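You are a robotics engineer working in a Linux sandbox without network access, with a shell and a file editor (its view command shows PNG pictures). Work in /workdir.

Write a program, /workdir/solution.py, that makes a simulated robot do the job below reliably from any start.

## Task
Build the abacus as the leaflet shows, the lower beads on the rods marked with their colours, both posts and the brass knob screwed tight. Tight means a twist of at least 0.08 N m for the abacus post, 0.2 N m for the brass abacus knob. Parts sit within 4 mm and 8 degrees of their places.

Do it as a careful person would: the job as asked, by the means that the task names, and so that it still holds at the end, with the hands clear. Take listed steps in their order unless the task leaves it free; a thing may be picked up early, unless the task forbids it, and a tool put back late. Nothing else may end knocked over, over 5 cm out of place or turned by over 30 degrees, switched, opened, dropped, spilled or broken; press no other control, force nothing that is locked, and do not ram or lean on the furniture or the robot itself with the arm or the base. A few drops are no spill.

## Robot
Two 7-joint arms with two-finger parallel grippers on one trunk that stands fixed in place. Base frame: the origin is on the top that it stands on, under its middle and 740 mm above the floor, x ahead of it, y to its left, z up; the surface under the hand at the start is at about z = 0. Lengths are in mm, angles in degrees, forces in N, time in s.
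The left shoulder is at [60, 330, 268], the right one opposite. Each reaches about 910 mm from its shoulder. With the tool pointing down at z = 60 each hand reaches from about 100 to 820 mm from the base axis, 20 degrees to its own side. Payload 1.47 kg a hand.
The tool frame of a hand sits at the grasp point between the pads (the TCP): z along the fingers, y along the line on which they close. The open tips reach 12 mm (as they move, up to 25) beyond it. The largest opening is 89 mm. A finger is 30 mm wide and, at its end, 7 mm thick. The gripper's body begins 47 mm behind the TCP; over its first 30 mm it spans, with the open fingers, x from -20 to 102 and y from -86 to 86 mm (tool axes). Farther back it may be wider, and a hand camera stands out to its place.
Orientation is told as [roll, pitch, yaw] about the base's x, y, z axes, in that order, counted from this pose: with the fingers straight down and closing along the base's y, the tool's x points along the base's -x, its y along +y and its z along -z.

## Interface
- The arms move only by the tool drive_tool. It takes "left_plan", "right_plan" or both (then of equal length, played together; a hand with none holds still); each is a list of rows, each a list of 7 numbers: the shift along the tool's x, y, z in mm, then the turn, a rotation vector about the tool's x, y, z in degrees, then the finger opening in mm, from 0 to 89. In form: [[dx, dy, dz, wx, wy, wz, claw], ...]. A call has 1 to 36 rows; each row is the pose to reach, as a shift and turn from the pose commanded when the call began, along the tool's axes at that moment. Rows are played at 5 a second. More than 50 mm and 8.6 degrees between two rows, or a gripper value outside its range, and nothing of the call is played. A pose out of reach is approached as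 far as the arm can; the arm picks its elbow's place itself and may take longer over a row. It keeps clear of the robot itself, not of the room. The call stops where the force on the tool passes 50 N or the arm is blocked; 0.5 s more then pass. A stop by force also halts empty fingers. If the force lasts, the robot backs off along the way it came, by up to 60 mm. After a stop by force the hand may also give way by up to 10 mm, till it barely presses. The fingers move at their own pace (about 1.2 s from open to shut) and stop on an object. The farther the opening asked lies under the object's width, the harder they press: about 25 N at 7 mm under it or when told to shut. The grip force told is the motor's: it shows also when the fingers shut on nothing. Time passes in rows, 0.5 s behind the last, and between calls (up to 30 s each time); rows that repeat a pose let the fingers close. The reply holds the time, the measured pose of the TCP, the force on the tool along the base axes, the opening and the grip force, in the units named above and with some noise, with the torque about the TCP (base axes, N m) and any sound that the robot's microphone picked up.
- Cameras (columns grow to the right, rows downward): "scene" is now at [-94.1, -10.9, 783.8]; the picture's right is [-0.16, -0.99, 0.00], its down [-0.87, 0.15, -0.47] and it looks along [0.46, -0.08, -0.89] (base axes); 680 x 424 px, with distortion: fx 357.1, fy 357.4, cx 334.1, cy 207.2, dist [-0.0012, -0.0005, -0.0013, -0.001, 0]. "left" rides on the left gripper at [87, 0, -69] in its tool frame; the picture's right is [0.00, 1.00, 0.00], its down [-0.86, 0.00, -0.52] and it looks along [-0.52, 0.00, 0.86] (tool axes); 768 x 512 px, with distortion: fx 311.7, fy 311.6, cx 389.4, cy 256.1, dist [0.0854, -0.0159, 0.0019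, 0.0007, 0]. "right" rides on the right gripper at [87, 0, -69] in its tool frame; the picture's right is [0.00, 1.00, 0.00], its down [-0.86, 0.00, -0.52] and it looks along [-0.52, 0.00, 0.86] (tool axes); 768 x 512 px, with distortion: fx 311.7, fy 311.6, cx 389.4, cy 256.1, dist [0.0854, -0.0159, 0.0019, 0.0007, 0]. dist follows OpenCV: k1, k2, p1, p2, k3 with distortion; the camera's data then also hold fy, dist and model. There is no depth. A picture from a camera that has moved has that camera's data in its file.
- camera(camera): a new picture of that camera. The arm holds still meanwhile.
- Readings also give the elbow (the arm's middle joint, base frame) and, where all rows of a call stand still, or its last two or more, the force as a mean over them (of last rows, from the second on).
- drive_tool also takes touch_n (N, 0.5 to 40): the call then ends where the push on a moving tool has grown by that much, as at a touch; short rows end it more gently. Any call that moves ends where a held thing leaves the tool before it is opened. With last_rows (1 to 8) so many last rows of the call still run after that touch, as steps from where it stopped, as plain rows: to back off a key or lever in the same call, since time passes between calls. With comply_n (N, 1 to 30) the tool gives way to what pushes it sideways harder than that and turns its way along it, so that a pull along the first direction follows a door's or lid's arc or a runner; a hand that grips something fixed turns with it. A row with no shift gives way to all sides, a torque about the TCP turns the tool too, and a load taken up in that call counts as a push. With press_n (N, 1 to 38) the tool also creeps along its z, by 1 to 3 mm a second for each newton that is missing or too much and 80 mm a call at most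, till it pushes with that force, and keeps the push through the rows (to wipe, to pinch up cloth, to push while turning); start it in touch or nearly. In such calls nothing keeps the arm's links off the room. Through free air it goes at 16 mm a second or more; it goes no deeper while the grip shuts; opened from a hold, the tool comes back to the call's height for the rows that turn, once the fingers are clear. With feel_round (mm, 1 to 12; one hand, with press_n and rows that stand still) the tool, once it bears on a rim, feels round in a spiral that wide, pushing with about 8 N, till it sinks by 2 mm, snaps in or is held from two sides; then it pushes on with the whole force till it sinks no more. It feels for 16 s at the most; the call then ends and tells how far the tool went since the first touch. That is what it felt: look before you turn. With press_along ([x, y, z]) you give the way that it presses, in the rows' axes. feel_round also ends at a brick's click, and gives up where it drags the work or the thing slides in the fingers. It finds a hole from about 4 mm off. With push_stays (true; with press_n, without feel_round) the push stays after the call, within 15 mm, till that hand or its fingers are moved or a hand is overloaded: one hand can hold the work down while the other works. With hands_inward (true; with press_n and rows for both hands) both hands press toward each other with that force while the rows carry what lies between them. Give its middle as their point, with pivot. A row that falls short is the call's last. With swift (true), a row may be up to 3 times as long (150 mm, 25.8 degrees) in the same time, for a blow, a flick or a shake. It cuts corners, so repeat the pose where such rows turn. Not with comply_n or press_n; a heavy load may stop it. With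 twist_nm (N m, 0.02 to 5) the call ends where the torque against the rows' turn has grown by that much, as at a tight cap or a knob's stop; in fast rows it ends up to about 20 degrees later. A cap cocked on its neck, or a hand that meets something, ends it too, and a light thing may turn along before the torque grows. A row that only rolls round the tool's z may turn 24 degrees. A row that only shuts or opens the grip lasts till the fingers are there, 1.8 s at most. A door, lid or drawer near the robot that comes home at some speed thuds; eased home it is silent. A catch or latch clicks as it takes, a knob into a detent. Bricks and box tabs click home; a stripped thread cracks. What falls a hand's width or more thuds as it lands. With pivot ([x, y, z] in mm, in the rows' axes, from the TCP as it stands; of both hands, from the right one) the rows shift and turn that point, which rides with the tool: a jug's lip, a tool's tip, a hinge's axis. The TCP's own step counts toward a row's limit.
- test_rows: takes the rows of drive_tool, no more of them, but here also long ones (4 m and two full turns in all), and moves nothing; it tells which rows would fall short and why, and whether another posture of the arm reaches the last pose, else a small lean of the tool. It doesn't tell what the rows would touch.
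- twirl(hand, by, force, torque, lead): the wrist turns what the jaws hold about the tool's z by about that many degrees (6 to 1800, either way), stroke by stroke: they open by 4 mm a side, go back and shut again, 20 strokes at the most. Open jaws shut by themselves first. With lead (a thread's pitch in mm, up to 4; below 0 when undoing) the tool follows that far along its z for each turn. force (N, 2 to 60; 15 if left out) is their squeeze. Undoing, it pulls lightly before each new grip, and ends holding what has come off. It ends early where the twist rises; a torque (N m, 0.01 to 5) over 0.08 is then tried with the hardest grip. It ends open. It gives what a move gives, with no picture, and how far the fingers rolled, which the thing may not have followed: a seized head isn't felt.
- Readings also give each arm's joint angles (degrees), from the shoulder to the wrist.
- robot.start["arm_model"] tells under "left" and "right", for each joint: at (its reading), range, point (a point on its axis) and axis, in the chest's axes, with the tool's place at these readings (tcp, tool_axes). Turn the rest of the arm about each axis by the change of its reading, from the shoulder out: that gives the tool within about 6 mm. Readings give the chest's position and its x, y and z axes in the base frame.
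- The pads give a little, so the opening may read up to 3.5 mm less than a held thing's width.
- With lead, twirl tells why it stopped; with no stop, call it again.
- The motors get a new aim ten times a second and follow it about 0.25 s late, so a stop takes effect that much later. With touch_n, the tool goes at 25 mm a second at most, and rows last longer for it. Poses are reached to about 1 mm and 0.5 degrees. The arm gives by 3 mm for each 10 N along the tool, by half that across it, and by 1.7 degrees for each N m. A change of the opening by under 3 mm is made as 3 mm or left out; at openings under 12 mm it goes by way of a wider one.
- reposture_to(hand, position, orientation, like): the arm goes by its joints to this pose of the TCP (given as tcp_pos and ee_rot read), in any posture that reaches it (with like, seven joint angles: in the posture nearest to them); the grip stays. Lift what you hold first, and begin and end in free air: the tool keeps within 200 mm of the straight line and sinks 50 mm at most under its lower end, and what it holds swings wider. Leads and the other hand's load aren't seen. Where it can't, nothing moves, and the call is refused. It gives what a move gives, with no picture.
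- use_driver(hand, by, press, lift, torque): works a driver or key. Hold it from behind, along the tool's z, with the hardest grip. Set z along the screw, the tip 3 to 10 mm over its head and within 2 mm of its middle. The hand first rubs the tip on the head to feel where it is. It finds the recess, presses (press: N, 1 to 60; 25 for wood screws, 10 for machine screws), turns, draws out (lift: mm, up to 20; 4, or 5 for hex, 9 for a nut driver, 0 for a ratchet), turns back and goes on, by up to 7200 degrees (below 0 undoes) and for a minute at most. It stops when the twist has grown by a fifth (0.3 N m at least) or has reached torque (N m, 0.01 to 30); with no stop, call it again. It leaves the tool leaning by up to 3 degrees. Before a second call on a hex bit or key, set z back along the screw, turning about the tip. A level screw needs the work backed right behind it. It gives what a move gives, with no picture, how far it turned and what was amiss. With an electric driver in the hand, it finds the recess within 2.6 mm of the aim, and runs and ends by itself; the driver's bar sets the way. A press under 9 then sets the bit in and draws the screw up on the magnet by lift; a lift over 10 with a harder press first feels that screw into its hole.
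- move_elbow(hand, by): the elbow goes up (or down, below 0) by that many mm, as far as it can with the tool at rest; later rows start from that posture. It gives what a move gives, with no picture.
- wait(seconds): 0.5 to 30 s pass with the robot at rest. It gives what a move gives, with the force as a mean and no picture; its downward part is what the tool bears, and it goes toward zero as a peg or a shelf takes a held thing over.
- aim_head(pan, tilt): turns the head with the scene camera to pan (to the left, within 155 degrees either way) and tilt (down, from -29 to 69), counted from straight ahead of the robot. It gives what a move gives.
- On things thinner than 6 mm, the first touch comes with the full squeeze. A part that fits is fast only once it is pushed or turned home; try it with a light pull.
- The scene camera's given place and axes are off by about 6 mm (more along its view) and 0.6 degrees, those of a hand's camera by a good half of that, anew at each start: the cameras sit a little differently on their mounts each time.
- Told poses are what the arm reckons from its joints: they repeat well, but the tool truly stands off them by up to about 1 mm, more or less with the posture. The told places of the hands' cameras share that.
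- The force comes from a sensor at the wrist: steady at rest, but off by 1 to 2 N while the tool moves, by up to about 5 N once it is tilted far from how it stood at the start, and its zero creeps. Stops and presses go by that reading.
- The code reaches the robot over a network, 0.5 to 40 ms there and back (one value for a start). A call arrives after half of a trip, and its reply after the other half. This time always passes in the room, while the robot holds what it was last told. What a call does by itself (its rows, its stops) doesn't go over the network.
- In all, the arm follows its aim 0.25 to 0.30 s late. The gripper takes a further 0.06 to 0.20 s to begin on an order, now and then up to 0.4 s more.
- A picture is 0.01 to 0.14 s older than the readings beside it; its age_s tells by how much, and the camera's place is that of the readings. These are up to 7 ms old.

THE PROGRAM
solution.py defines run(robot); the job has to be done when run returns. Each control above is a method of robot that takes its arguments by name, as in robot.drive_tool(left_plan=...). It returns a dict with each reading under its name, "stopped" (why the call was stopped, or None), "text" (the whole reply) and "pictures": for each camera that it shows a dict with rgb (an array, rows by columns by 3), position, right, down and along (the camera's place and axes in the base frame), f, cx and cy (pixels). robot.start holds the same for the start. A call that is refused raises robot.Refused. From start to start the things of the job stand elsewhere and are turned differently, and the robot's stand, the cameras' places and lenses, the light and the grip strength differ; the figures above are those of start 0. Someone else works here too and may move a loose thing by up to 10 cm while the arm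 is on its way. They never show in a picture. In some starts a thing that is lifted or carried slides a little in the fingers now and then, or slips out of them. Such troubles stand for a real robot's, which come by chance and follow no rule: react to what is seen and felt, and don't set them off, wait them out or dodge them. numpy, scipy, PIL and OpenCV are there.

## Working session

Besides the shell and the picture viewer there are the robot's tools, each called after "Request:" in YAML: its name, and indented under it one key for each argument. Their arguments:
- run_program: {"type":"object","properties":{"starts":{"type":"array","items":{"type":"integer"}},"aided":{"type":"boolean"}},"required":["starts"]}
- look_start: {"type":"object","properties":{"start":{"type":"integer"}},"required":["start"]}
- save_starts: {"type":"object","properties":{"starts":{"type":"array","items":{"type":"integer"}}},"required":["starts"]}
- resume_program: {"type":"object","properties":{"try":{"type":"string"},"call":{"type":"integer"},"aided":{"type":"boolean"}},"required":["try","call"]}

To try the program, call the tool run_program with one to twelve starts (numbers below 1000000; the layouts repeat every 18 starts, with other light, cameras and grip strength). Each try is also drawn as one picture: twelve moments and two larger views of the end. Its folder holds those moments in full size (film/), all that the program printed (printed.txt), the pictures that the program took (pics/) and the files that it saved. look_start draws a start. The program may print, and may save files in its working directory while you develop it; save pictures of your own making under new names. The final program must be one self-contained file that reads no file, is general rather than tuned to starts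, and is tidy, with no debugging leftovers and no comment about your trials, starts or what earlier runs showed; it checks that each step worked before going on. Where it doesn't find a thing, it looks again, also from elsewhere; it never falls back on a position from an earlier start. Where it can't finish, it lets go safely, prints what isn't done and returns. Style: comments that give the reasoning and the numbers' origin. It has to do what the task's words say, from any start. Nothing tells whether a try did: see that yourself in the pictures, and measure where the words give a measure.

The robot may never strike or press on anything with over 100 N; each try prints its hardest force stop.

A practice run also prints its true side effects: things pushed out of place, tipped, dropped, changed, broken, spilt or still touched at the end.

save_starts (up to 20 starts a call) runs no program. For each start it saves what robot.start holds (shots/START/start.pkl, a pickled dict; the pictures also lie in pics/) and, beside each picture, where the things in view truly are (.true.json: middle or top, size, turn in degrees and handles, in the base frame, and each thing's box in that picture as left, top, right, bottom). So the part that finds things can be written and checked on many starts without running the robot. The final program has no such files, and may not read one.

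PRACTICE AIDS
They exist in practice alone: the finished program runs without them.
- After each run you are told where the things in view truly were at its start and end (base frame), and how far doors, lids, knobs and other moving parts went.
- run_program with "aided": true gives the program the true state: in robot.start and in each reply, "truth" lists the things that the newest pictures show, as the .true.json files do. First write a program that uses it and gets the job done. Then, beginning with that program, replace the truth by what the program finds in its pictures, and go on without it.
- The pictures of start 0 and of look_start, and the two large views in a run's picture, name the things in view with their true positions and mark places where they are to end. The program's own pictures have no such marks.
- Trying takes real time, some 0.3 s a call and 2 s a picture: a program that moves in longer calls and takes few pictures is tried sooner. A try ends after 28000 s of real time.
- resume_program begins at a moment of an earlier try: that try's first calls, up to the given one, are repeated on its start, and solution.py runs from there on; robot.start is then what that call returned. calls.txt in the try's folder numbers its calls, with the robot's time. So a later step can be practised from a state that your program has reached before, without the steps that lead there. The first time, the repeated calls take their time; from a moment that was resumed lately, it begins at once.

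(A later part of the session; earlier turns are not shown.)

Request:
run_program:
  starts: [27,30,31,22]

```text
start 27: the program ran to its end; ended at 905 s after 389 calls; force stops 0; side effects: none; picture: runs/037_start27/film.png
truly, at the start (base frame, mm): toy abacus base middle [456.0, 389.0, 103.0], turned 180.0 degrees; green abacus bead middle [544.0, 211.0, 10.0], turned -62.0 degrees; green abacus bead middle [230.0, 217.0, 10.0], turned -163.0 degrees; green abacus bead middle [327.0, 174.0, 10.0], turned 90.0 degrees; green abacus bead middle [308.0, 513.0, 10.0], turned 116.0 degrees; yellow abacus bead middle [393.0, -231.0, 10.0], turned 169.0 degrees; yellow abacus bead middle [96.0, -57.0, 10.0], turned 31.0 degrees; yellow abacus bead middle [289.0, 70.0, 10.0], turned -68.0 degrees; yellow abacus bead middle [215.0, 294.0, 10.0], turned -127.0 degrees; blue abacus bead middle [525.0, 53.0, 10.0], turned -1.0 degrees; blue abacus bead middle [474.0, 248.0, 10.0], turned 86.0 degrees; blue abacus bead middle [396.0, 201.0, 10.0], turned -9.0 degrees; red abacus bead middle [148.0, 48.0, 10.0], turned -23.0 degrees; red abacus bead middle [418.0, 588.0, 10.0], turned 157.0 degrees; red abacus bead middle [225.0, 557.0, 10.0], turned 144.0 degrees; white abacus beam middle [522.0, 613.0, 6.0], turned 115.0 degrees
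truly, at the end (base frame, mm): toy abacus base middle [456.0, 389.0, 103.0], turned 180.0 degrees; green abacus bead middle [500.0, 389.0, 42.0], turned -43.0 degrees; green abacus bead middle [230.0, 217.0, 10.0], turned -163.0 degrees; green abacus bead middle [327.0, 174.0, 10.0], turned 90.0 degrees; green abacus bead middle [500.0, 389.0, 62.0], turned -58.0 degrees; yellow abacus bead middle [456.0, 389.0, 62.0], turned 47.0 degrees; yellow abacus bead middle [96.0, -57.0, 10.0], turned 31.0 degrees; yellow abacus bead middle [457.0, 389.0, 42.0], turned 133.0 degrees; yellow abacus bead middle [215.0, 294.0, 10.0], turned -127.0 degrees; blue abacus bead middle [525.0, 53.0, 10.0], turned -1.0 degrees; blue abacus bead middle [413.0, 389.0, 62.0], turned -103.0 degrees; blue abacus bead middle [413.0, 389.0, 42.0], turned 74.0 degrees; red abacus bead middle [148.0, 48.0, 10.0], turned -23.0 degrees; red abacus bead middle [418.0, 588.0, 10.0], turned 157.0 degrees; white abacus beam middle [522.0, 613.0, 6.0], turned 115.0 degrees; black abacus rail middle [341.0, -103.0, 7.0], turned -14.0 degrees
96 Trying again: DEV DROP green 0 leaflet [577. 238.  61.]
139 drag green 0 [568.0, 240.0, 0.0] lean 0 -> True 0 [532.0, 276.0, 0.0] pic 16
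209 Trying again: DEV DROP yellow 1 open [300.  69.  94.]
257 drag yellow 0 [293.0, 84.0, 0.0] lean 0 -> True 0 [344.0, 83.0, 0.0] pic 26
335 Trying again: DEV DROP blue 2 leaflet [578. 278.  61.]
496 Trying again: DEV DROP green 3 open [500. 220.  88.]
548 drag green 0 [524.0, 278.0, 0.0] lean 0 -> True 0 [527.0, 227.0, 0.0] pic 46
611 Trying again: the fingers met something on their way down
653 Trying again: DEV DROP yellow 4 leaflet [575. 103.  62.]
803 Trying again: DEV DROP blue 5 open [391.  80.  94.]
857 drag blue 0 [376.0, 83.0, 0.0] lean 0 -> False 0 [433.0, 67.0, 0.0] pic 68
902 FAIL dev time pic 71
902 Stopped: dev time. Not mounted: green, yellow, post, post, beam, red, red, red, rail, knob.

start 30: the program ran to its end; ended at 723 s after 366 calls; force stops 0; side effects: none; picture: runs/037_start30/film.png
truly, at the start (base frame, mm): toy abacus base middle [410.0, -80.0, 103.0], turned -90.0 degrees; green abacus bead middle [535.0, -140.0, 10.0], turned 175.0 degrees; green abacus bead middle [354.0, 202.0, 10.0], turned -17.0 degrees; green abacus bead middle [407.0, -404.0, 10.0], turned 106.0 degrees; green abacus bead middle [177.0, 263.0, 10.0], turned -91.0 degrees; yellow abacus bead middle [295.0, -155.0, 10.0], turned 4.0 degrees; yellow abacus bead middle [205.0, -427.0, 10.0], turned 81.0 degrees; yellow abacus bead middle [218.0, -173.0, 10.0], turned -172.0 degrees; yellow abacus bead middle [545.0, 166.0, 10.0], turned 82.0 degrees; blue abacus bead middle [429.0, 114.0, 10.0], turned 19.0 degrees; blue abacus bead middle [316.0, -310.0, 10.0], turned 63.0 degrees; blue abacus bead middle [170.0, 164.0, 10.0], turned 172.0 degrees; blue abacus bead middle [327.0, 49.0, 10.0], turned 21.0 degrees; red abacus bead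 middle [447.0, -237.0, 10.0], turned 169.0 degrees; red abacus bead middle [341.0, 292.0, 10.0], turned 41.0 degrees; red abacus bead middle [265.0, 309.0, 10.0], turned 98.0 degrees
truly, at the end (base frame, mm): toy abacus base middle [410.0, -80.0, 103.0], turned -90.0 degrees; green abacus bead middle [410.0, -36.0, 62.0], turned 75.0 degrees; green abacus bead middle [410.0, -36.0, 82.0], turned -43.0 degrees; green abacus bead middle [410.0, -36.0, 42.0], turned 175.0 degrees; green abacus bead middle [177.0, 263.0, 10.0], turned -91.0 degrees; yellow abacus bead middle [410.0, -80.0, 42.0], turned 105.0 degrees; yellow abacus bead middle [205.0, -427.0, 10.0], turned 81.0 degrees; yellow abacus bead middle [410.0, -80.0, 62.0], turned -119.0 degrees; yellow abacus bead middle [410.0, -80.0, 82.0], turned 12.0 degrees; blue abacus bead middle [411.0, -124.0, 42.0], turned 76.0 degrees; blue abacus bead middle [410.0, -125.0, 62.0], turned -107.0 degrees; blue abacus bead middle [170.0, 164.0, 10.0], turned 172.0 degrees; blue abacus bead middle [343.0, 125.0, 10.0], turned 7.0 degrees; red abacus bead middle [447.0, -237.0, 10.0], turned 169.0 degrees; red abacus bead middle [341.0, 292.0, 10.0], turned 41.0 degrees; red abacus bead middle [265.0, 309.0, 10.0], turned 98.0 degrees
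94 no dev spot leaflet
142 Trying again: DEV DROP yellow 1 open [ 220. -101.   89.]
188 drag yellow 0 [210.0, -162.0, 0.0] lean 0 -> True 0 [211.0, -215.0, 0.0] pic 23
270 no dev spot leaflet
309 Trying again: DEV DROP green 3 open [460. 228.  94.]
354 drag green 0 [413.0, 269.0, 0.0] lean 0 -> False 0 [474.0, 269.0, 0.0] pic 39
412 no dev spot leaflet
476 Trying again: DEV DROP blue 5 open [ 380. -331.   94.]
549 drag blue 0 [393.0, -214.0, 0.0] lean 0 -> True 0 [384.0, -264.0, 0.0] pic 56
604 no dev spot leaflet
647 Trying again: DEV DROP yellow 7 open [328. 160.  94.]
688 drag yellow 0 [309.0, 159.0, 0.0] lean 0 -> False 0 [369.0, 159.0, 0.0] pic 69
718 Stopped: dev end. Not mounted: post, post, beam, red, red, red, rail, knob.

start 31: the program ran to its end; ended at 913 s after 404 calls; force stops 1, the hardest at 50 N; side effects: sb blue1 is still touched; picture: runs/037_start31/film.png
truly, at the start (base frame, mm): toy abacus base middle [344.0, -90.0, 103.0], turned -80.0 degrees; green abacus bead middle [120.0, -180.0, 10.0], turned 81.0 degrees; green abacus bead middle [42.0, -125.0, 10.0], turned -60.0 degrees; green abacus bead middle [380.0, -302.0, 10.0], turned 179.0 degrees; green abacus bead middle [85.0, 30.0, 10.0], turned 123.0 degrees; yellow abacus bead middle [55.0, -247.0, 10.0], turned 58.0 degrees; yellow abacus bead middle [222.0, 187.0, 10.0], turned 14.0 degrees; blue abacus bead middle [147.0, 135.0, 10.0], turned -14.0 degrees; blue abacus bead middle [219.0, 311.0, 10.0], turned -133.0 degrees; blue abacus bead middle [242.0, -115.0, 10.0], turned -171.0 degrees; red abacus bead middle [170.0, -103.0, 10.0], turned -137.0 degrees; red abacus bead middle [38.0, 133.0, 10.0], turned 126.0 degrees; red abacus bead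 middle [150.0, 62.0, 10.0], turned 153.0 degrees; white abacus beam middle [369.0, 137.0, 6.0], turned 98.0 degrees; black abacus rail middle [287.0, -341.0, 7.0], turned -90.0 degrees; abacus post middle [370.0, -360.0, 94.0], turned -90.0 degrees
truly, at the end (base frame, mm): toy abacus base middle [344.0, -90.0, 103.0], turned -80.0 degrees; green abacus bead middle [336.0, -47.0, 62.0], turned 153.0 degrees; green abacus bead middle [336.0, -47.0, 42.0], turned -114.0 degrees; green abacus bead middle [380.0, -302.0, 10.0], turned 179.0 degrees; green abacus bead middle [85.0, 30.0, 10.0], turned 123.0 degrees; yellow abacus bead middle [344.0, -90.0, 62.0], turned 122.0 degrees; yellow abacus bead middle [55.0, -247.0, 10.0], turned 58.0 degrees; yellow abacus bead middle [405.0, 54.0, 13.0], turned -62.0 degrees; yellow abacus bead middle [344.0, -90.0, 42.0], turned -129.0 degrees; blue abacus bead middle [352.0, -329.0, 1091.0], turned -83.0 degrees; blue abacus bead middle [219.0, 311.0, 10.0], turned -133.0 degrees; blue abacus bead middle [351.0, -133.0, 42.0], turned -180.0 degrees; red abacus bead middle [171.0, -103.0, 10.0], turned -138.0 degrees; red abacus bead middle [38.0, 133.0, 10.0], turned 126.0 degrees; red abacus bead middle [150.0, 62.0, 10.0], turned 153.0 degrees; white abacus beam middle [366.0, 137.0, 6.0], turned 97.0 degrees
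98 Trying again: DEV DROP green 0 leaflet [408. 111.  62.]
138 drag green 0 [405.0, 111.0, 0.0] lean 0 -> False 0 [390.0, 168.0, 0.0] pic 16
164 drag green 0 [399.0, 148.0, 0.0] lean 0 -> False 0 [399.0, 87.0, 0.0] pic 18
207 Trying again: the green part meets something where it is to be put down
281 Trying again: DEV DROP yellow 1 open [271. 160.  93.]
327 drag yellow 0 [171.0, 174.0, 0.0] lean 15 -> False 0 [200.0, 226.0, 0.0] pic 32
397 Trying again: DEV DROP blue 2 leaflet [405. 105.  62.]
532 Trying again: stopped in row 6 (right hand): the held thing left the tool; the commanded pose is now the measured one
588 Trying again: DEV DROP green 3 open [220. -51.  94.]
643 drag green 0 [211.0, 21.0, 0.0] lean 0 -> True 0 [213.0, -17.0, 0.0] pic 55
729 Trying again: DEV DROP yellow 4 leaflet [411.  55.  61.]
846 Trying again: DEV DROP blue 5 open [278. 160.  90.]
890 drag blue 0 [190.0, 148.0, 0.0] lean 0 -> True 0 [243.0, 151.0, 0.0] pic 75
906 FAIL dev time pic 76
906 Stopped: dev time. Not mounted: blue, green, yellow, post, post, beam, red, red, red, rail, knob.

start 22: the program ran to its end; ended at 909 s after 410 calls; force stops 0; side effects: none; picture: runs/037_start22/film.png
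truly, at the start (base frame, mm): toy abacus base middle [328.0, -121.0, 103.0], turned -164.0 degrees; green abacus bead middle [353.0, 81.0, 10.0], turned -5.0 degrees; green abacus bead middle [436.0, 63.0, 10.0], turned -40.0 degrees; green abacus bead middle [155.0, -323.0, 10.0], turned 129.0 degrees; green abacus bead middle [56.0, 78.0, 10.0], turned 5.0 degrees; yellow abacus bead middle [157.0, -218.0, 10.0], turned 73.0 degrees; yellow abacus bead middle [507.0, -160.0, 10.0], turned 86.0 degrees; yellow abacus bead middle [628.0, -344.0, 10.0], turned -18.0 degrees; yellow abacus bead middle [191.0, 191.0, 10.0], turned -169.0 degrees; blue abacus bead middle [409.0, -4.0, 10.0], turned -2.0 degrees; blue abacus bead middle [185.0, 50.0, 10.0], turned 28.0 degrees; blue abacus bead middle [495.0, -53.0, 10.0], turned -36.0 degrees; red abacus bead middle [242.0, -249.0, 10.0], turned 4.0 degrees; red abacus bead middle [526.0, 33.0, 10.0], turned 78.0 degrees; red abacus bead middle [373.0, 326.0, 10.0], turned 68.0 degrees; white abacus beam middle [473.0, 208.0, 6.0], turned 16.0 degrees
truly, at the end (base frame, mm): toy abacus base middle [328.0, -121.0, 103.0], turned -164.0 degrees; green abacus bead middle [371.0, -109.0, 62.0], turned 128.0 degrees; green abacus bead middle [370.0, -109.0, 42.0], turned -164.0 degrees; green abacus bead middle [155.0, -323.0, 10.0], turned 129.0 degrees; green abacus bead middle [56.0, 78.0, 10.0], turned 5.0 degrees; yellow abacus bead middle [157.0, -218.0, 10.0], turned 73.0 degrees; yellow abacus bead middle [328.0, -121.0, 42.0], turned -60.0 degrees; yellow abacus bead middle [328.0, -121.0, 62.0], turned 40.0 degrees; yellow abacus bead middle [191.0, 191.0, 10.0], turned -169.0 degrees; blue abacus bead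 middle [520.0, 82.0, 10.0], turned -88.0 degrees; blue abacus bead middle [286.0, -134.0, 42.0], turned -35.0 degrees; blue abacus bead middle [286.0, -134.0, 62.0], turned -143.0 degrees; red abacus bead middle [242.0, -249.0, 10.0], turned 4.0 degrees; red abacus bead middle [514.0, 34.0, 10.0], turned 83.0 degrees; red abacus bead middle [373.0, 326.0, 10.0], turned 68.0 degrees; white abacus beam middle [473.0, 208.0, 6.0], turned 16.0 degrees
94 Trying again: DEV DROP green 0 leaflet [563.  32.  61.]
238 Trying again: DEV DROP yellow 1 open [300.  11.  93.]
299 drag yellow 0 [333.0, -25.0, 0.0] lean 0 -> True 0 [296.0, 12.0, 0.0] pic 32
369 Trying again: DEV DROP blue 2 leaflet [564.  69.  62.]
498 Trying again: the fingers missed the green part
541 Trying again: DEV DROP green 3 open [319. 120.  88.]
608 drag green 0 [144.0, 107.0, 0.0] lean 0 -> True 0 [195.0, 111.0, 0.0] pic 54
674 Trying again: DEV DROP yellow 4 leaflet [562.  37.  61.]
707 Trying again: stopped (right hand): the held thing left the tool; the commanded pose is now the measured one
802 Trying again: DEV DROP blue 5 open [370.  80.  94.]
850 drag blue 0 [300.0, 2.0, 0.0] lean 0 -> True 0 [348.0, 6.0, 0.0] pic 74
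902 FAIL dev time pic 78
902 Stopped: dev time. Not mounted: green, yellow, post, post, beam, red, red, red, rail, knob.
```

```bash
cd /workdir && cat dev/logwrap.py && ls runs/037_start31 | head -20 && grep -n -i "force\b.*pass\|blocked\|50 N\|stopped" runs/037_start31/log.txt | cut -c1-260 | head -60
```

```text
# ================= development logging (not part of the final program)
import pickle as _pk, time as _time, traceback as _tb, builtins as _bi, os as _os
np.set_printoptions(suppress=True, precision=1, linewidth=220)
_F = None; _N = [0, 0]; _T0 = _time.time(); _RIG = []
def L(*a):
    global _F
    if _F is None: _F = open('log.txt', 'w')
    _bi.print(f"{_RIG[0].readings['clock']:7.1f}" if _RIG else '', *a, file=_F, flush=True)
def print(*a):
    L('PRINT', *a); _bi.print(round(_RIG[0].readings['clock']) if _RIG else 0, *[str(x)[:110] for x in a])
def _ps(p): return 'None' if p is None else f"{np.round(p.p,1)}{np.round(Rotation.from_matrix(p.R).as_euler('xyz',degrees=True),1)}"
_call = Rig.call
def _call2(self, control, **kw):
    if not _RIG: _RIG.append(self)
    try: s = _call(self, control, **kw)
    except Refusal as e:
        L('REFUSED', control, kw.get('hand'), np.round(kw.get('like', [0])), e); raise
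    r = self.readings
    if control == 'wait': return s
    h = kw.get('hand') or ('left' if 'left_plan' in kw else 'right')
    L(f"  {control[:6]}{'*' if 'touch_n' in kw else ' '} {h[0]} {r[h+'_tcp_pos']} {r[h+'_ee_rot']} g{r[h+'_finger_gap']} F{r[h+'_force']} q{np.round(r[h+'_joint angles']).astype(int).tolist()}",
      {k: r[k] for k in ('heard', 'fingers rolled', 'strokes') if r.get(k)} or '', ('STOP ' + s[:150]) if s else '', f"twist {kw['twist_nm']}" if 'twist_nm' in kw else '',
      ('OFFLIKE ' + str(np.round(kw['like']))) if 'like' in kw and np.abs(np.array(kw['like']) - r[h+'_joint angles']).max() > 20 else '')
    return s
Rig.call = _call2
_pic = Rig.picture
def _pic2(self, hand=None):
    got = {}; cam = self.robot.camera
    class Spy:
        def __getattr__(s, n, r=self.robot):
            if n != 'camera': return getattr(r, n)
            def f(**k): got.update(cam(**k)); return got
            return f
    real = self.robot; self.robot = Spy()
    try: v = _pic(self, hand)
    finally: self.robot = real
    _N[0] += 1; name = hand.side if hand else 'scene'; b = self.bench; pp = lambda p: None if p is None else (p.p, p.R)
    pic = dict(got['pictures'][name]); pic['png'] = cv2.imencode('.png', pic.pop('rgb'))[1]
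    _pk.dump({'pic': pic, 'cam': name, 'read': {k: x for k, x in self.readings.items() if k not in ('pictures', 'truth')}, 'truth': got.get('truth'),
              'mount': pp(hand.mount) if hand else None, 'error': v.error, 'table': (pp(b.table[0]), b.table[1]), 'base': pp(b.base), 'leaflet': pp(b.leaflet), 'stand': pp(b.stand),
              'built': [(k, pp(p)) for k, p in b.built], 'loose': [(x.kind, pp(x.pose), x.error, x.evidence) for x in b.loose],
              'held': (hand.held.kind, pp(hand.held.pose)) if hand and hand.held else None, 'by': _tb.extract_stack()[-2].name}, open(f'p{_N[0]:03d}.pkl', 'wb'))
    L(f'  PIC {_N[0]} {name} {_tb.extract_stack()[-2].name}')
    return v
Rig.picture = _pic2
_fit = fit
def fit(pieces, pose, views, free, reach=6, mount=None):
    r = _fit(pieces, pose, views, free, reach, mount); by = _tb.extract_stack(limit=2)[0].name
    if by == 'fit': by = _tb.extract_stack(limit=3)[0].name
    if by == '<genexpr>' and _tb.extract_stack(limit=3)[0].name == 'is_seated': L(f'    seatfit {r[1]:.2f}')
    if by in ('calibrate', 'sight'): L(f'    fit {by} sup {r[1]:.2f} step {pose.step_to(r[0])}', r[2] if mount else '')
    return r
def _trace(cls, name, show):
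    f = getattr(cls, name)
    def g(self, *a, **k):
        t = _time.process_time()
        r = f(self, *a, **k); L(f'{name}:', show(self, a, r), f'({_time.process_time()-t:.1f}s)'); return r
    setattr(cls, name, g)
_trace(Bench, 'find_room', lambda s, a, r: f'{r} {_ps(s.table[0])} {_ps(s.leaflet)}')
_trace(Bench, 'find_base', lambda s, a, r: f'{r} {_ps(s.base)}')
_trace(Bench, 'fit_base', lambda s, a, r: f'{r[1]:.2f}')
_trace(Bench, 'observe', lambda s, a, r: f'{len(r)} shown of {len(s.loose)}')
_trace(Job, 'survey', lambda s, a, r: [(x.kind, *np.round(x.pose.p[:2]).astype(int).tolist(), round(float(x.evidence), 1)) for x in s.bench.loose])
_trace(Job, 'best_grip', lambda s, a, r: r[0] and f'{r[0].kind} {_ps(r[0].pose)} ev {r[0].evidence:.1f} {r[1].hand.side} cost {r[1].cost:.0f} len {r[1].length} {_ps(Pose(r[1].goal.p, r[1].goal.R @ DOWN))}')
_trace(Job, 'measure', lambda s, a, r: f'{r} held {_ps(Pose(a[0].held.pose.p, a[0].held.pose.R @ DOWN))}')
_trace(Job, 'insert', lambda s, a, r: f'{a[1]} at {_ps(s.bench.base.inv() @ a[0].pose @ a[0].held.upright)}')
_trace(Job, 'mount', lambda s, a, r: f'DONE {a[0]} {a[1].p} real {_time.time()-_T0:.0f}')
_trace(Job, 'is_seated', lambda s, a, r: r)
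_trace(Job, 'clinch', lambda s, a, r: r)
_run = run
def run(robot):
    tr = robot.test_rows
    class Spy:
        def __getattr__(s, n):
            if n != 'test_rows': return getattr(robot, n)
            def f(**k):
                r = tr(**k); L('  test_rows', r['text'][:300]); return r
            return f
    try: _run(Spy())
    except Exception: L(_tb.format_exc()); _bi.print(_tb.format_exc()[-900:])
calls.txt
film
film.png
log.txt
p001.pkl
p002.pkl
p003.pkl
p004.pkl
p005.pkl
p006.pkl
p007.pkl
p008.pkl
p009.pkl
p010.pkl
p011.pkl
p012.pkl
p013.pkl
p014.pkl
p015.pkl
p016.pkl
104:  130.2   drive_* l [404.9, 110.3, 44.6] [-0.1, 0.0, 60.0] g0.0 F[0.3, 0.2, 0.4] q[30, 8, 2, 142, -1, 30, -87]  STOP stopped in row 28 (left hand): the force on the tool changed by as much as was asked; the commanded pose now lies on the row's line, as far
115:  156.8   drive_* l [398.8, 148.3, 44.6] [0.2, 0.0, 60.0] g0.0 F[0.2, 0.0, 0.8] q[27, 5, 1, 146, 0, 29, -92]  STOP stopped in row 26 (left hand): the force on the tool changed by as much as was asked; the commanded pose now lies on the row's line, as far a
142:  206.6   drive_* r [220.3, -25.3, 44.5] [-0.2, -32.2, -90.0] g0.0 F[-0.4, -2.3, 8.1] q[65, 18, 4, 127, -13, 66, -12]  STOP stopped in row 8 (right hand): the force on the tool changed by as much as was asked; the commanded pose now lies on the row's line,
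214:  320.2   drive_* r [167.9, 172.8, 47.3] [0.2, -14.9, -150.1] g0.0 F[0.0, 0.8, -0.4] q[68, 30, 7, 106, 8, 55, 39]  STOP stopped in row 28 (right hand): the force on the tool changed by as much as was asked; the commanded pose now lies on the row's line, as
344:  532.2   drive_  r [179.5, -164.1, 205.4] [0.2, 19.8, 15.0] g0.0 F[0.7, 0.9, -0.8] q[56, -40, -11, 153, 4, 83, -148]  STOP stopped in row 6 (right hand): the held thing left the tool; the commanded pose is now the measured one  
345:  532.2 PRINT Trying again: stopped in row 6 (right hand): the held thing left the tool; the commanded pose is now the measured one
383:  636.4   drive_* r [210.7, 20.6, 44.4] [0.0, -0.2, -149.8] g0.0 F[0.8, 0.3, 0.2] q[44, 5, 23, 147, -4, 29, 39]  STOP stopped in row 28 (right hand): the force on the tool changed by as much as was asked; the commanded pose now lies on the row's line, as f
384:  640.4   drive_  r [211.4, -25.2, 44.4] [-0.1, 0.1, -149.8] g0.0 F[0.9, 0.5, -0.3] q[42, -2, 22, 156, 2, 26, 32]  STOP stopped in row 18 (right hand): the force on the tool passed its limit at 50 N (the readings are from after the stop); the commanded pos
532:  882.9   drive_* r [190.9, 148.7, 44.3] [0.2, 0.2, 0.0] g0.0 F[0.6, 0.3, 0.6] q[74, 21, 1, 123, 0, 36, -106]  STOP stopped in row 28 (right hand): the force on the tool changed by as much as was asked; the commanded pose now lies on the row's line, as far
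547:  906.2 PRINT Stopped: dev time. Not mounted: blue, green, yellow, post, post, beam, red, red, red, rail, knob.
```

View /workdir/runs/037_start31/film.png

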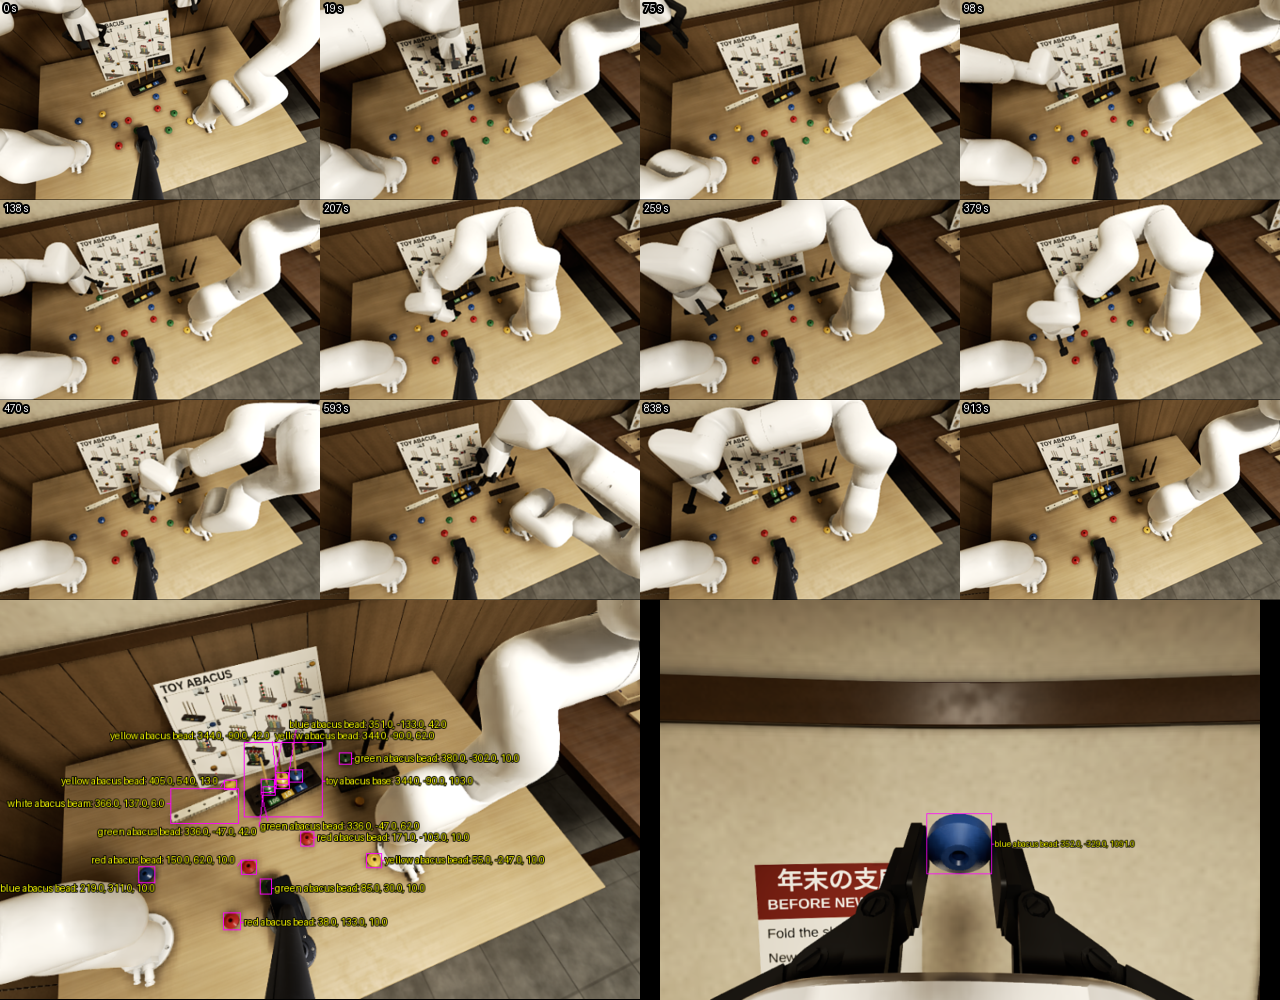

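```bash
cd /workdir && sed -n '372,400p;528,560p' runs/037_start31/log.txt | cut -c1-330; cat src/c_arm.py; cat tmp/t111.py
```

```text
  592.9 observe: 8 shown of 18 (9.9s)
  592.9 best_grip: green [210.4  19.5   0. ][0. 0. 0.] ev 0.7 right cost -235 len 240.0 [210.4  19.5  56.5][  0.   0. 180.] (1.0s)
  605.7   drive_  r [219.6, -152.9, 311.2] [-0.1, -25.0, 89.9] g0.0 F[0.7, 0.6, -0.6] q[18, -65, 5, 154, 28, 83, 109]    
  608.7   drive_  r [209.7, 20.4, 296.3] [0.0, -0.1, -179.7] g0.0 F[0.5, 0.6, -0.8] q[40, -21, 23, 125, 8, 75, 59]    
  609.8   PIC 53 right pick
  609.8 observe: 6 shown of 18 (7.0s)
  609.8 best_grip: green [210.7  20.    0. ][0. 0. 0.] ev 1.7 right cost -236 len 240.0 [210.7  20.   56.5][   0.    0. -135.] (1.0s)
  619.7   drive_  r [210.2, 20.4, 116.8] [-0.2, -0.2, -135.1] g0.0 F[0.7, 0.5, -0.5] q[45, -7, 22, 144, 4, 42, 18]    
  620.7   PIC 54 right pick
  620.7 observe: 5 shown of 18 (8.4s)
  620.7 best_grip: green [210.8  20.5   0. ][0. 0. 0.] ev 2.4 right cost -238 len 240.0 [210.8  20.5  56.5][   0.    0. -150.] (1.1s)
  636.4   drive_* r [210.7, 20.6, 44.4] [0.0, -0.2, -149.8] g0.0 F[0.8, 0.3, 0.2] q[44, 5, 23, 147, -4, 29, 39]  STOP stopped in row 28 (right hand): the force on the tool changed by as much as was asked; the commanded pose now lies on the row's line, as far along as   
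  640.4   drive_  r [211.4, -25.2, 44.4] [-0.1, 0.1, -149.8] g0.0 F[0.9, 0.5, -0.3] q[42, -2, 22, 156, 2, 26, 32]  STOP stopped in row 18 (right hand): the force on the tool passed its limit at 50 N (the readings are from after the stop); the commanded pose is now the m  
  641.8   drive_  r [210.8, -24.8, 125.1] [-0.2, 0.2, -149.8] g0.0 F[0.8, 0.3, -0.4] q[44, -17, 21, 152, 9, 44, 27]    
  642.8   PIC 55 right drag
  642.8 observe: 5 shown of 18 (6.1s)
  642.8 PRINT drag green 0 [211.0, 21.0, 0.0] lean 0 -> True 0 [213.0, -17.0, 0.0] pic 55
  642.8 best_grip: green [212.7 -16.6   0. ][0. 0. 0.] ev 3.1 right cost 2 len 240.0 [212.7 -16.6  26.5][   0.    0. -135.] (0.2s)
  650.8   drive_  r [211.0, -24.8, 124.6] [-0.2, 0.1, -149.8] g50.0 F[0.8, 0.3, -0.4] q[43, -17, 21, 152, 9, 44, 27]    
  651.8   drive_  r [212.3, -16.6, 86.5] [-0.1, -0.1, -134.7] g50.0 F[0.7, 0.4, -0.2] q[44, -9, 20, 152, 5, 36, 15]    
  652.8   PIC 56 right pick
  652.8 observe: 4 shown of 18 (9.4s)
  652.8 best_grip: green [212.8 -16.7   0. ][0. 0. 0.] ev 3.9 right cost 2 len 240.0 [212.8 -16.7  26.5][   0.    0. -150.] (0.2s)
  652.8   test_rows every row is in reach
  665.9   drive_* r [212.8, -16.1, 26.1] [-0.1, -0.1, -149.9] g50.0 F[0.8, 0.5, -0.3] q[41, 3, 22, 154, -3, 23, 36]    
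  667.2   drive_  r [212.8, -16.2, 26.1] [-0.1, -0.1, -149.9] g36.0 F[0.7, 0.5, -0.2] q[41, 3, 22, 154, -3, 23, 36]    
  669.2   drive_  r [212.4, -17.1, 266.0] [-0.1, -0.2, -149.9] g36.0 F[0.9, 0.8, -0.7] q[42, -26, 18, 135, 9, 71, 26]    
  672.3   repost  r [336.4, -46.7, 266.5] [0.1, 0.0, -45.8] g36.0 F[0.6, 0.4, -0.5] q[47, -16, -2, 127, 0, 69, -88]    
  673.3   PIC 57 right measure
  870.3   drive_  r [191.6, 148.1, 117.1] [0.2, 0.3, 0.0] g0.0 F[0.3, 0.4, -0.1] q[75, 13, 0, 120, 1, 47, -106]    
  871.4   PIC 74 right pick
  871.4 observe: 4 shown of 16 (4.6s)
  871.4 best_grip: blue [190.4 148.5   0. ][0. 0. 0.] ev 2.6 right cost -239 len 240.0 [190.4 148.5  56.5][0. 0. 0.] (0.8s)
  882.9   drive_* r [190.9, 148.7, 44.3] [0.2, 0.2, 0.0] g0.0 F[0.6, 0.3, 0.6] q[74, 21, 1, 123, 0, 36, -106]  STOP stopped in row 28 (right hand): the force on the tool changed by as much as was asked; the commanded pose now lies on the row's line, as far along as   
  887.7   drive_  r [250.2, 149.7, 44.1] [0.2, 0.0, 0.1] g0.0 F[-1.9, 0.1, 4.4] q[68, 24, 0, 118, 0, 38, -112]    
  889.1   drive_  r [250.6, 148.9, 122.5] [0.2, -0.2, 0.1] g0.0 F[0.6, 0.4, -0.7] q[67, 16, 1, 116, 0, 48, -111]    
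  890.1   PIC 75 right drag
  890.1 observe: 5 shown of 16 (4.6s)
  890.1 PRINT drag blue 0 [190.0, 148.0, 0.0] lean 0 -> True 0 [243.0, 151.0, 0.0] pic 75
  890.1 best_grip: blue [243.3 150.8   0. ][0. 0. 0.] ev 3.6 right cost 1 len 240.0 [243.3 150.8  26.5][0. 0. 0.] (0.2s)
  896.5   drive_  r [250.9, 149.0, 122.4] [0.2, -0.1, 0.1] g49.6 F[0.4, 0.1, -0.3] q[67, 16, 1, 116, 0, 49, -111]    
  897.3   drive_  r [243.0, 150.9, 85.0] [-0.1, -0.1, 0.0] g49.6 F[0.8, 0.7, -0.6] q[68, 19, 2, 117, -1, 44, -110]    
  898.4   PIC 76 right pick
  898.4 observe: 3 shown of 16 (4.4s)
  898.4 best_grip: blue [242.8 150.7   0. ][0. 0. 0.] ev 4.4 right cost 1 len 240.0 [242.8 150.7  26.5][0. 0. 0.] (0.2s)
  898.4   test_rows every row is in reach
  906.2   drive_* r [242.5, 150.2, 24.9] [0.0, -0.1, 0.0] g49.6 F[0.7, 0.5, -0.3] q[69, 26, 0, 118, 0, 35, -111]    
  906.2 PRINT FAIL dev time pic 76
  906.2 PRINT Stopped: dev time. Not mounted: blue, green, yellow, post, post, beam, red, red, red, rail, knob.
  908.2   drive_  r [242.8, 150.5, 265.9] [-0.2, 0.0, 0.0] g34.3 F[0.6, 0.6, -0.8] q[66, 7, 4, 102, -1, 71, -110]    
  910.2   repost  r [536.7, 0.2, 698.2] [52.3, 28.6, -75.9] g34.3 F[0.6, 0.1, -0.5] q[44, -1, -9, 68, -1, 55, -55]    
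  912.9   repost  r [328.7, -329.4, 1082.0] [179.8, 65.1, -0.3] g34.3 F[1.3, 0.4, -1.4] q[1, -9, 0, 34, -1, 40, 0]    
# -------------------------------------------------------------------------------------- arms

# Balls (x ahead, y inward, z up from the shoulder, radius) round the links of the upright arm,
# by the joint that they follow.  The link lengths are those of arm_model, the girths from pictures.
LINK_BALLS = {
    1: [(0, 0, 0, 62), (0, 62, 0, 62), (0, 68, 70, 55), (0, 60, 135, 58), (0, 0, 140, 58), (0, 0, 210, 52)],
    2: [(52, 40, 293, 62), (52, -40, 293, 62)],
    3: [(-25, 0, 380, 58), (-25, 0, 450, 52), (-25, 0, 520, 52), (-25, 0, 580, 52)],
    5: [(-25, 25, 635, 50), (-25, -25, 635, 50), (-101, 0, 625, 48), (-101, 0, 670, 44)],
}
UPPER_ARM = 8           # so many of these balls belong to the upper arm

# Balls in the tool's axes round the gripper's body, the box on its back, its camera and its flange.
HAND_BALLS = np.array(
    [(x, y, -61, 15) for x in (-13, 13) for y in (-38, -13, 13, 38)]
    + [(0, y, z, r) for y in (-22, 22) for z, r in ((-80, 33), (-108, 36), (-135, 39))]
    + [(-42, y, z, 17) for y in (-8, 8) for z in (-93, -112)]
    + [(92, 0, -68, 21), (92, 0, -92, 22), (60, 0, -115, 18), (0, 0, -175, 52)], float)

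# The head's mast: foot, neck, plate, and the pole that leans back from the plate.
MAST = [drum(96, 0, 55), drum(70, 55, 100), block(184, 56, 98, 112, x=-18),
        (Pose([-66, 0, 462], rot(y=-8.1)), np.array([22., 22., 362.]), 0.)]
COLUMN = [drum(128, 0, 16), drum(108, 0, 268), block(50, 50, 10, 70, x=-70)]
TRUNK_MARGIN = 3
SHUNNED = [drum(108, 48, 268)]      # the robot itself keeps its hands 28 from this much of a column

PARK = np.array([0., -10, 0, 35, 0, 40, 0])         # upright, out of the other arm's way
LOOKOUT = np.array([0., -25, 0, 85, 0, 120, 0])     # the hand points down from 550 above the table


def tip_reach(gap):
    """How far the finger tips stand beyond the TCP: 25 when nearly shut, 12 when wide open."""
    return 25 - 13 * (max(gap - 20, 0) / 69) ** 2


def hand_balls(gap):
    """Balls round the hand at this opening: thin tips, pads, the flaring linkage, then the body."""
    tip, y, knuckle = tip_reach(gap), gap / 2, 40 + .37 * gap
    finger = [(x, y + 3.6, tip - z, 3.7) for x in np.linspace(-11.5, 11.5, 5) for z in (3.7, 9)]
    finger += [(x, y + 6.5, tip - z, 7) for x in (-9, 0, 9) for z in (17, 26, 35, 44)]
    finger += [(0, *at, 15) for at in np.linspace((y + 14, tip - 50), (knuckle, -50), 3)]
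    return np.vstack([finger, np.array(finger) * [1, -1, 1, 1], HAND_BALLS])


class Chain:
    """The kinematics of one arm, for many postures at once."""

    def __init__(self, model, chest):
        self.limits = np.array(model['range'], float)
        self.points = np.array(model['point']) + chest
        self.axes = np.array(model['axis']) / norm(model['axis'])[:, None]
        self.tool = Pose(np.array(model['tcp']) + chest, orthonormal(model['tool_axes']).T)
        # Restate the model for the posture with all joints at zero.
        Rs, ts = self.links(-np.array(model['at'], float))
        self.points = np.einsum('jab,jb->ja', Rs[0], self.points) + ts[0]
        self.axes = np.einsum('jab,jb->ja', Rs[0], self.axes)
        self.tool = Pose(ts[0, 6], Rs[0, 6]) @ self.tool
        self.shoulder = self.points[1]
        inward = np.array([1, -np.sign(self.shoulder[1]), 1])
        self.joint_of = np.array([j for j, balls in LINK_BALLS.items() for _ in balls])
        balls = np.vstack(list(LINK_BALLS.values())).astype(float)
        self.centres, self.radii = self.shoulder + balls[:, :3] * inward, balls[:, 3]

    def links(self, q):
        q = np.atleast_2d(q)
        R, t, Rs, ts = np.tile(np.eye(3), (len(q), 1, 1)), np.zeros((len(q), 3)), [], []
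        for j in range(7):
            hinge = R @ self.points[j] + t
            R = R @ Rotation.from_rotvec(np.radians(q[:, j, None]) * self.axes[j]).as_matrix()
            t = hinge - R @ self.points[j]
            Rs.append(R)
            ts.append(t)
        return np.stack(Rs, 1), np.stack(ts, 1)

    def tool_at(self, q):
        Rs, ts = self.links(q)
        return Rs[:, 6] @ self.tool.p + ts[:, 6], Rs[:, 6] @ self.tool.R

    def balls(self, q, on_tool):
        """Centres (postures x balls x 3) and radii of the links' balls, then of those on the tool."""
        Rs, ts = self.links(q)
        arm = np.einsum('nkab,kb->nka', Rs[:, self.joint_of], self.centres) + ts[:, self.joint_of]
        hand = np.einsum('nab,kb->nka', Rs[:, 6], self.tool(on_tool[:, :3])) + ts[:, 6, None]
        return np.hstack([arm, hand]), np.r_[self.radii, on_tool[:, 3]]

    def solve(self, poses, seed=None, swivel=0.):
        """Joint angles for the poses, and which of them are reached within the joints' ranges.

        From a seed all joints move as little as they can, as the robot's own do on a straight line.
        Without one the third is held, so that the elbow stands above the line to the hand or swivelled.
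        """
        p, R = np.array([x.p for x in poses]), np.array([x.R for x in poses])
        if seed is None:
            wrist = p - 247 * R[:, :, 2] - self.shoulder
            q = np.tile([0., 10, swivel, 110, 0, 60, 0], (len(p), 1))
            q[:, 0] = np.degrees(np.arctan2(wrist[:, 1], wrist[:, 0])) * self.axes[0, 2] - swivel
            left = self.tool_at(q)[1].transpose(0, 2, 1) @ R
            q[:, 6] = np.degrees(np.arctan2(left[:, 1, 0], left[:, 0, 0])) * self.axes[6, 2]
        else:
            q = np.array(np.broadcast_to(seed, (len(p), 7)))
        for _ in range(25):     # damped least squares; 300 mm weigh as much as a radian
            Rs, ts = self.links(q)
            tcp = Rs[:, 6] @ self.tool.p + ts[:, 6]
            turn = Rotation.from_matrix(R @ (Rs[:, 6] @ self.tool.R).transpose(0, 2, 1)).as_rotvec()
            error = np.hstack([(p - tcp) / 300, turn])
            if np.abs(error).max() < 1e-4:
                break
            axes = np.einsum('njab,jb->nja', Rs, self.axes)
            levers = tcp[:, None] - np.einsum('njab,jb->nja', Rs, self.points) - ts
            J = np.concatenate([np.cross(axes, levers) / 300, axes], 2)
            J[:, 2] *= seed is not None
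            step = (J @ np.linalg.solve(J.transpose(0, 2, 1) @ J + 2e-3 * np.eye(6), error[..., None]))[..., 0]
            q += np.degrees(step / np.maximum(1, np.abs(step).max(1, keepdims=True) / .5))
        if seed is None:
            q[:, ::2] = (q[:, ::2] + 180) % 360 - 180
        # Near the last joint's stops the arm starts to swing its elbow aside, and a nearly
        # straight elbow leaves no room for corrections.
        spare = np.minimum(q - self.limits[:, 0], self.limits[:, 1] - q)
        return q, (np.abs(error).max(1) < 2e-3) & (spare > [5, 5, 5, 3, 5, 5, 18]).all(1) & (q[:, 3] > 30)

exec(open('tmp/fin.py').read())
CASES=[('22','red',218,(565,-158),(583.6,-67.3,.4)),('23','green',89,(274,-62),(496.1,-31.9,-.4)),('27','blue',210,(576,336),(593.8,270.6,-.4)),('29','red',150,(30,-261),(595.5,-32,-.3)),
('30','green',95,(569,-72),(595.5,-27.4,.1)),('30','red',207,(580,14),(595.5,-27.4,.1)),('31','blue',189,(133,287),(428.4,-65.8,.5)),('31','blue',189,(309,-232),(428.4,-65.8,.5))]
def case(k,kind,pic,xy,leaf):
    best=[]
    for n in range(pic-45,pic+1):
        d=pickle.load(open(f'runs/035_start{k}/p{n:03d}.pkl','rb'))
        for kk,p,e,ev in d['loose']:
            P=Part(kk,Pose(*p),e,ev)
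            if kk==kind and norm(P.level.p[:2]-xy)<12 and not any(P.pose.near(x.pose,.1,.1) for x in best): best.append(P)
    b=bench_of(d); b.leaflet=flat(*leaf); b.loose=[x for x in b.loose if x.kind!=kind]
    T=Try.__new__(Try); T.b=b; T.todo=[]; return T.job(),sorted(best,key=lambda x:norm(x.level.p[:2]-xy))[:4]
if __name__=='x' and sys.argv[0].endswith('t111.py'):
  for c in CASES:
    j,parts=case(*c); print(c[:4]); others=j.bench.loose
    for P in parts:
        j.bench.loose=others+[P]; t0=time.time(); part,way=j.best_grip({P.kind:j.hands})
        print('   ',sp(P),'->',way and f'claw {way.claw} out {j.bench.ways_out(P)[0][:2].round()} {way.hand.side} {way.cost:.0f} lean {Pose(R=way.goal.R@DOWN).tilt:.0f} twist {abs(way.goal.R[:,1]@P.pose.R[:,2]):.2f}',f'{time.time()-t0:.1f}s')
```

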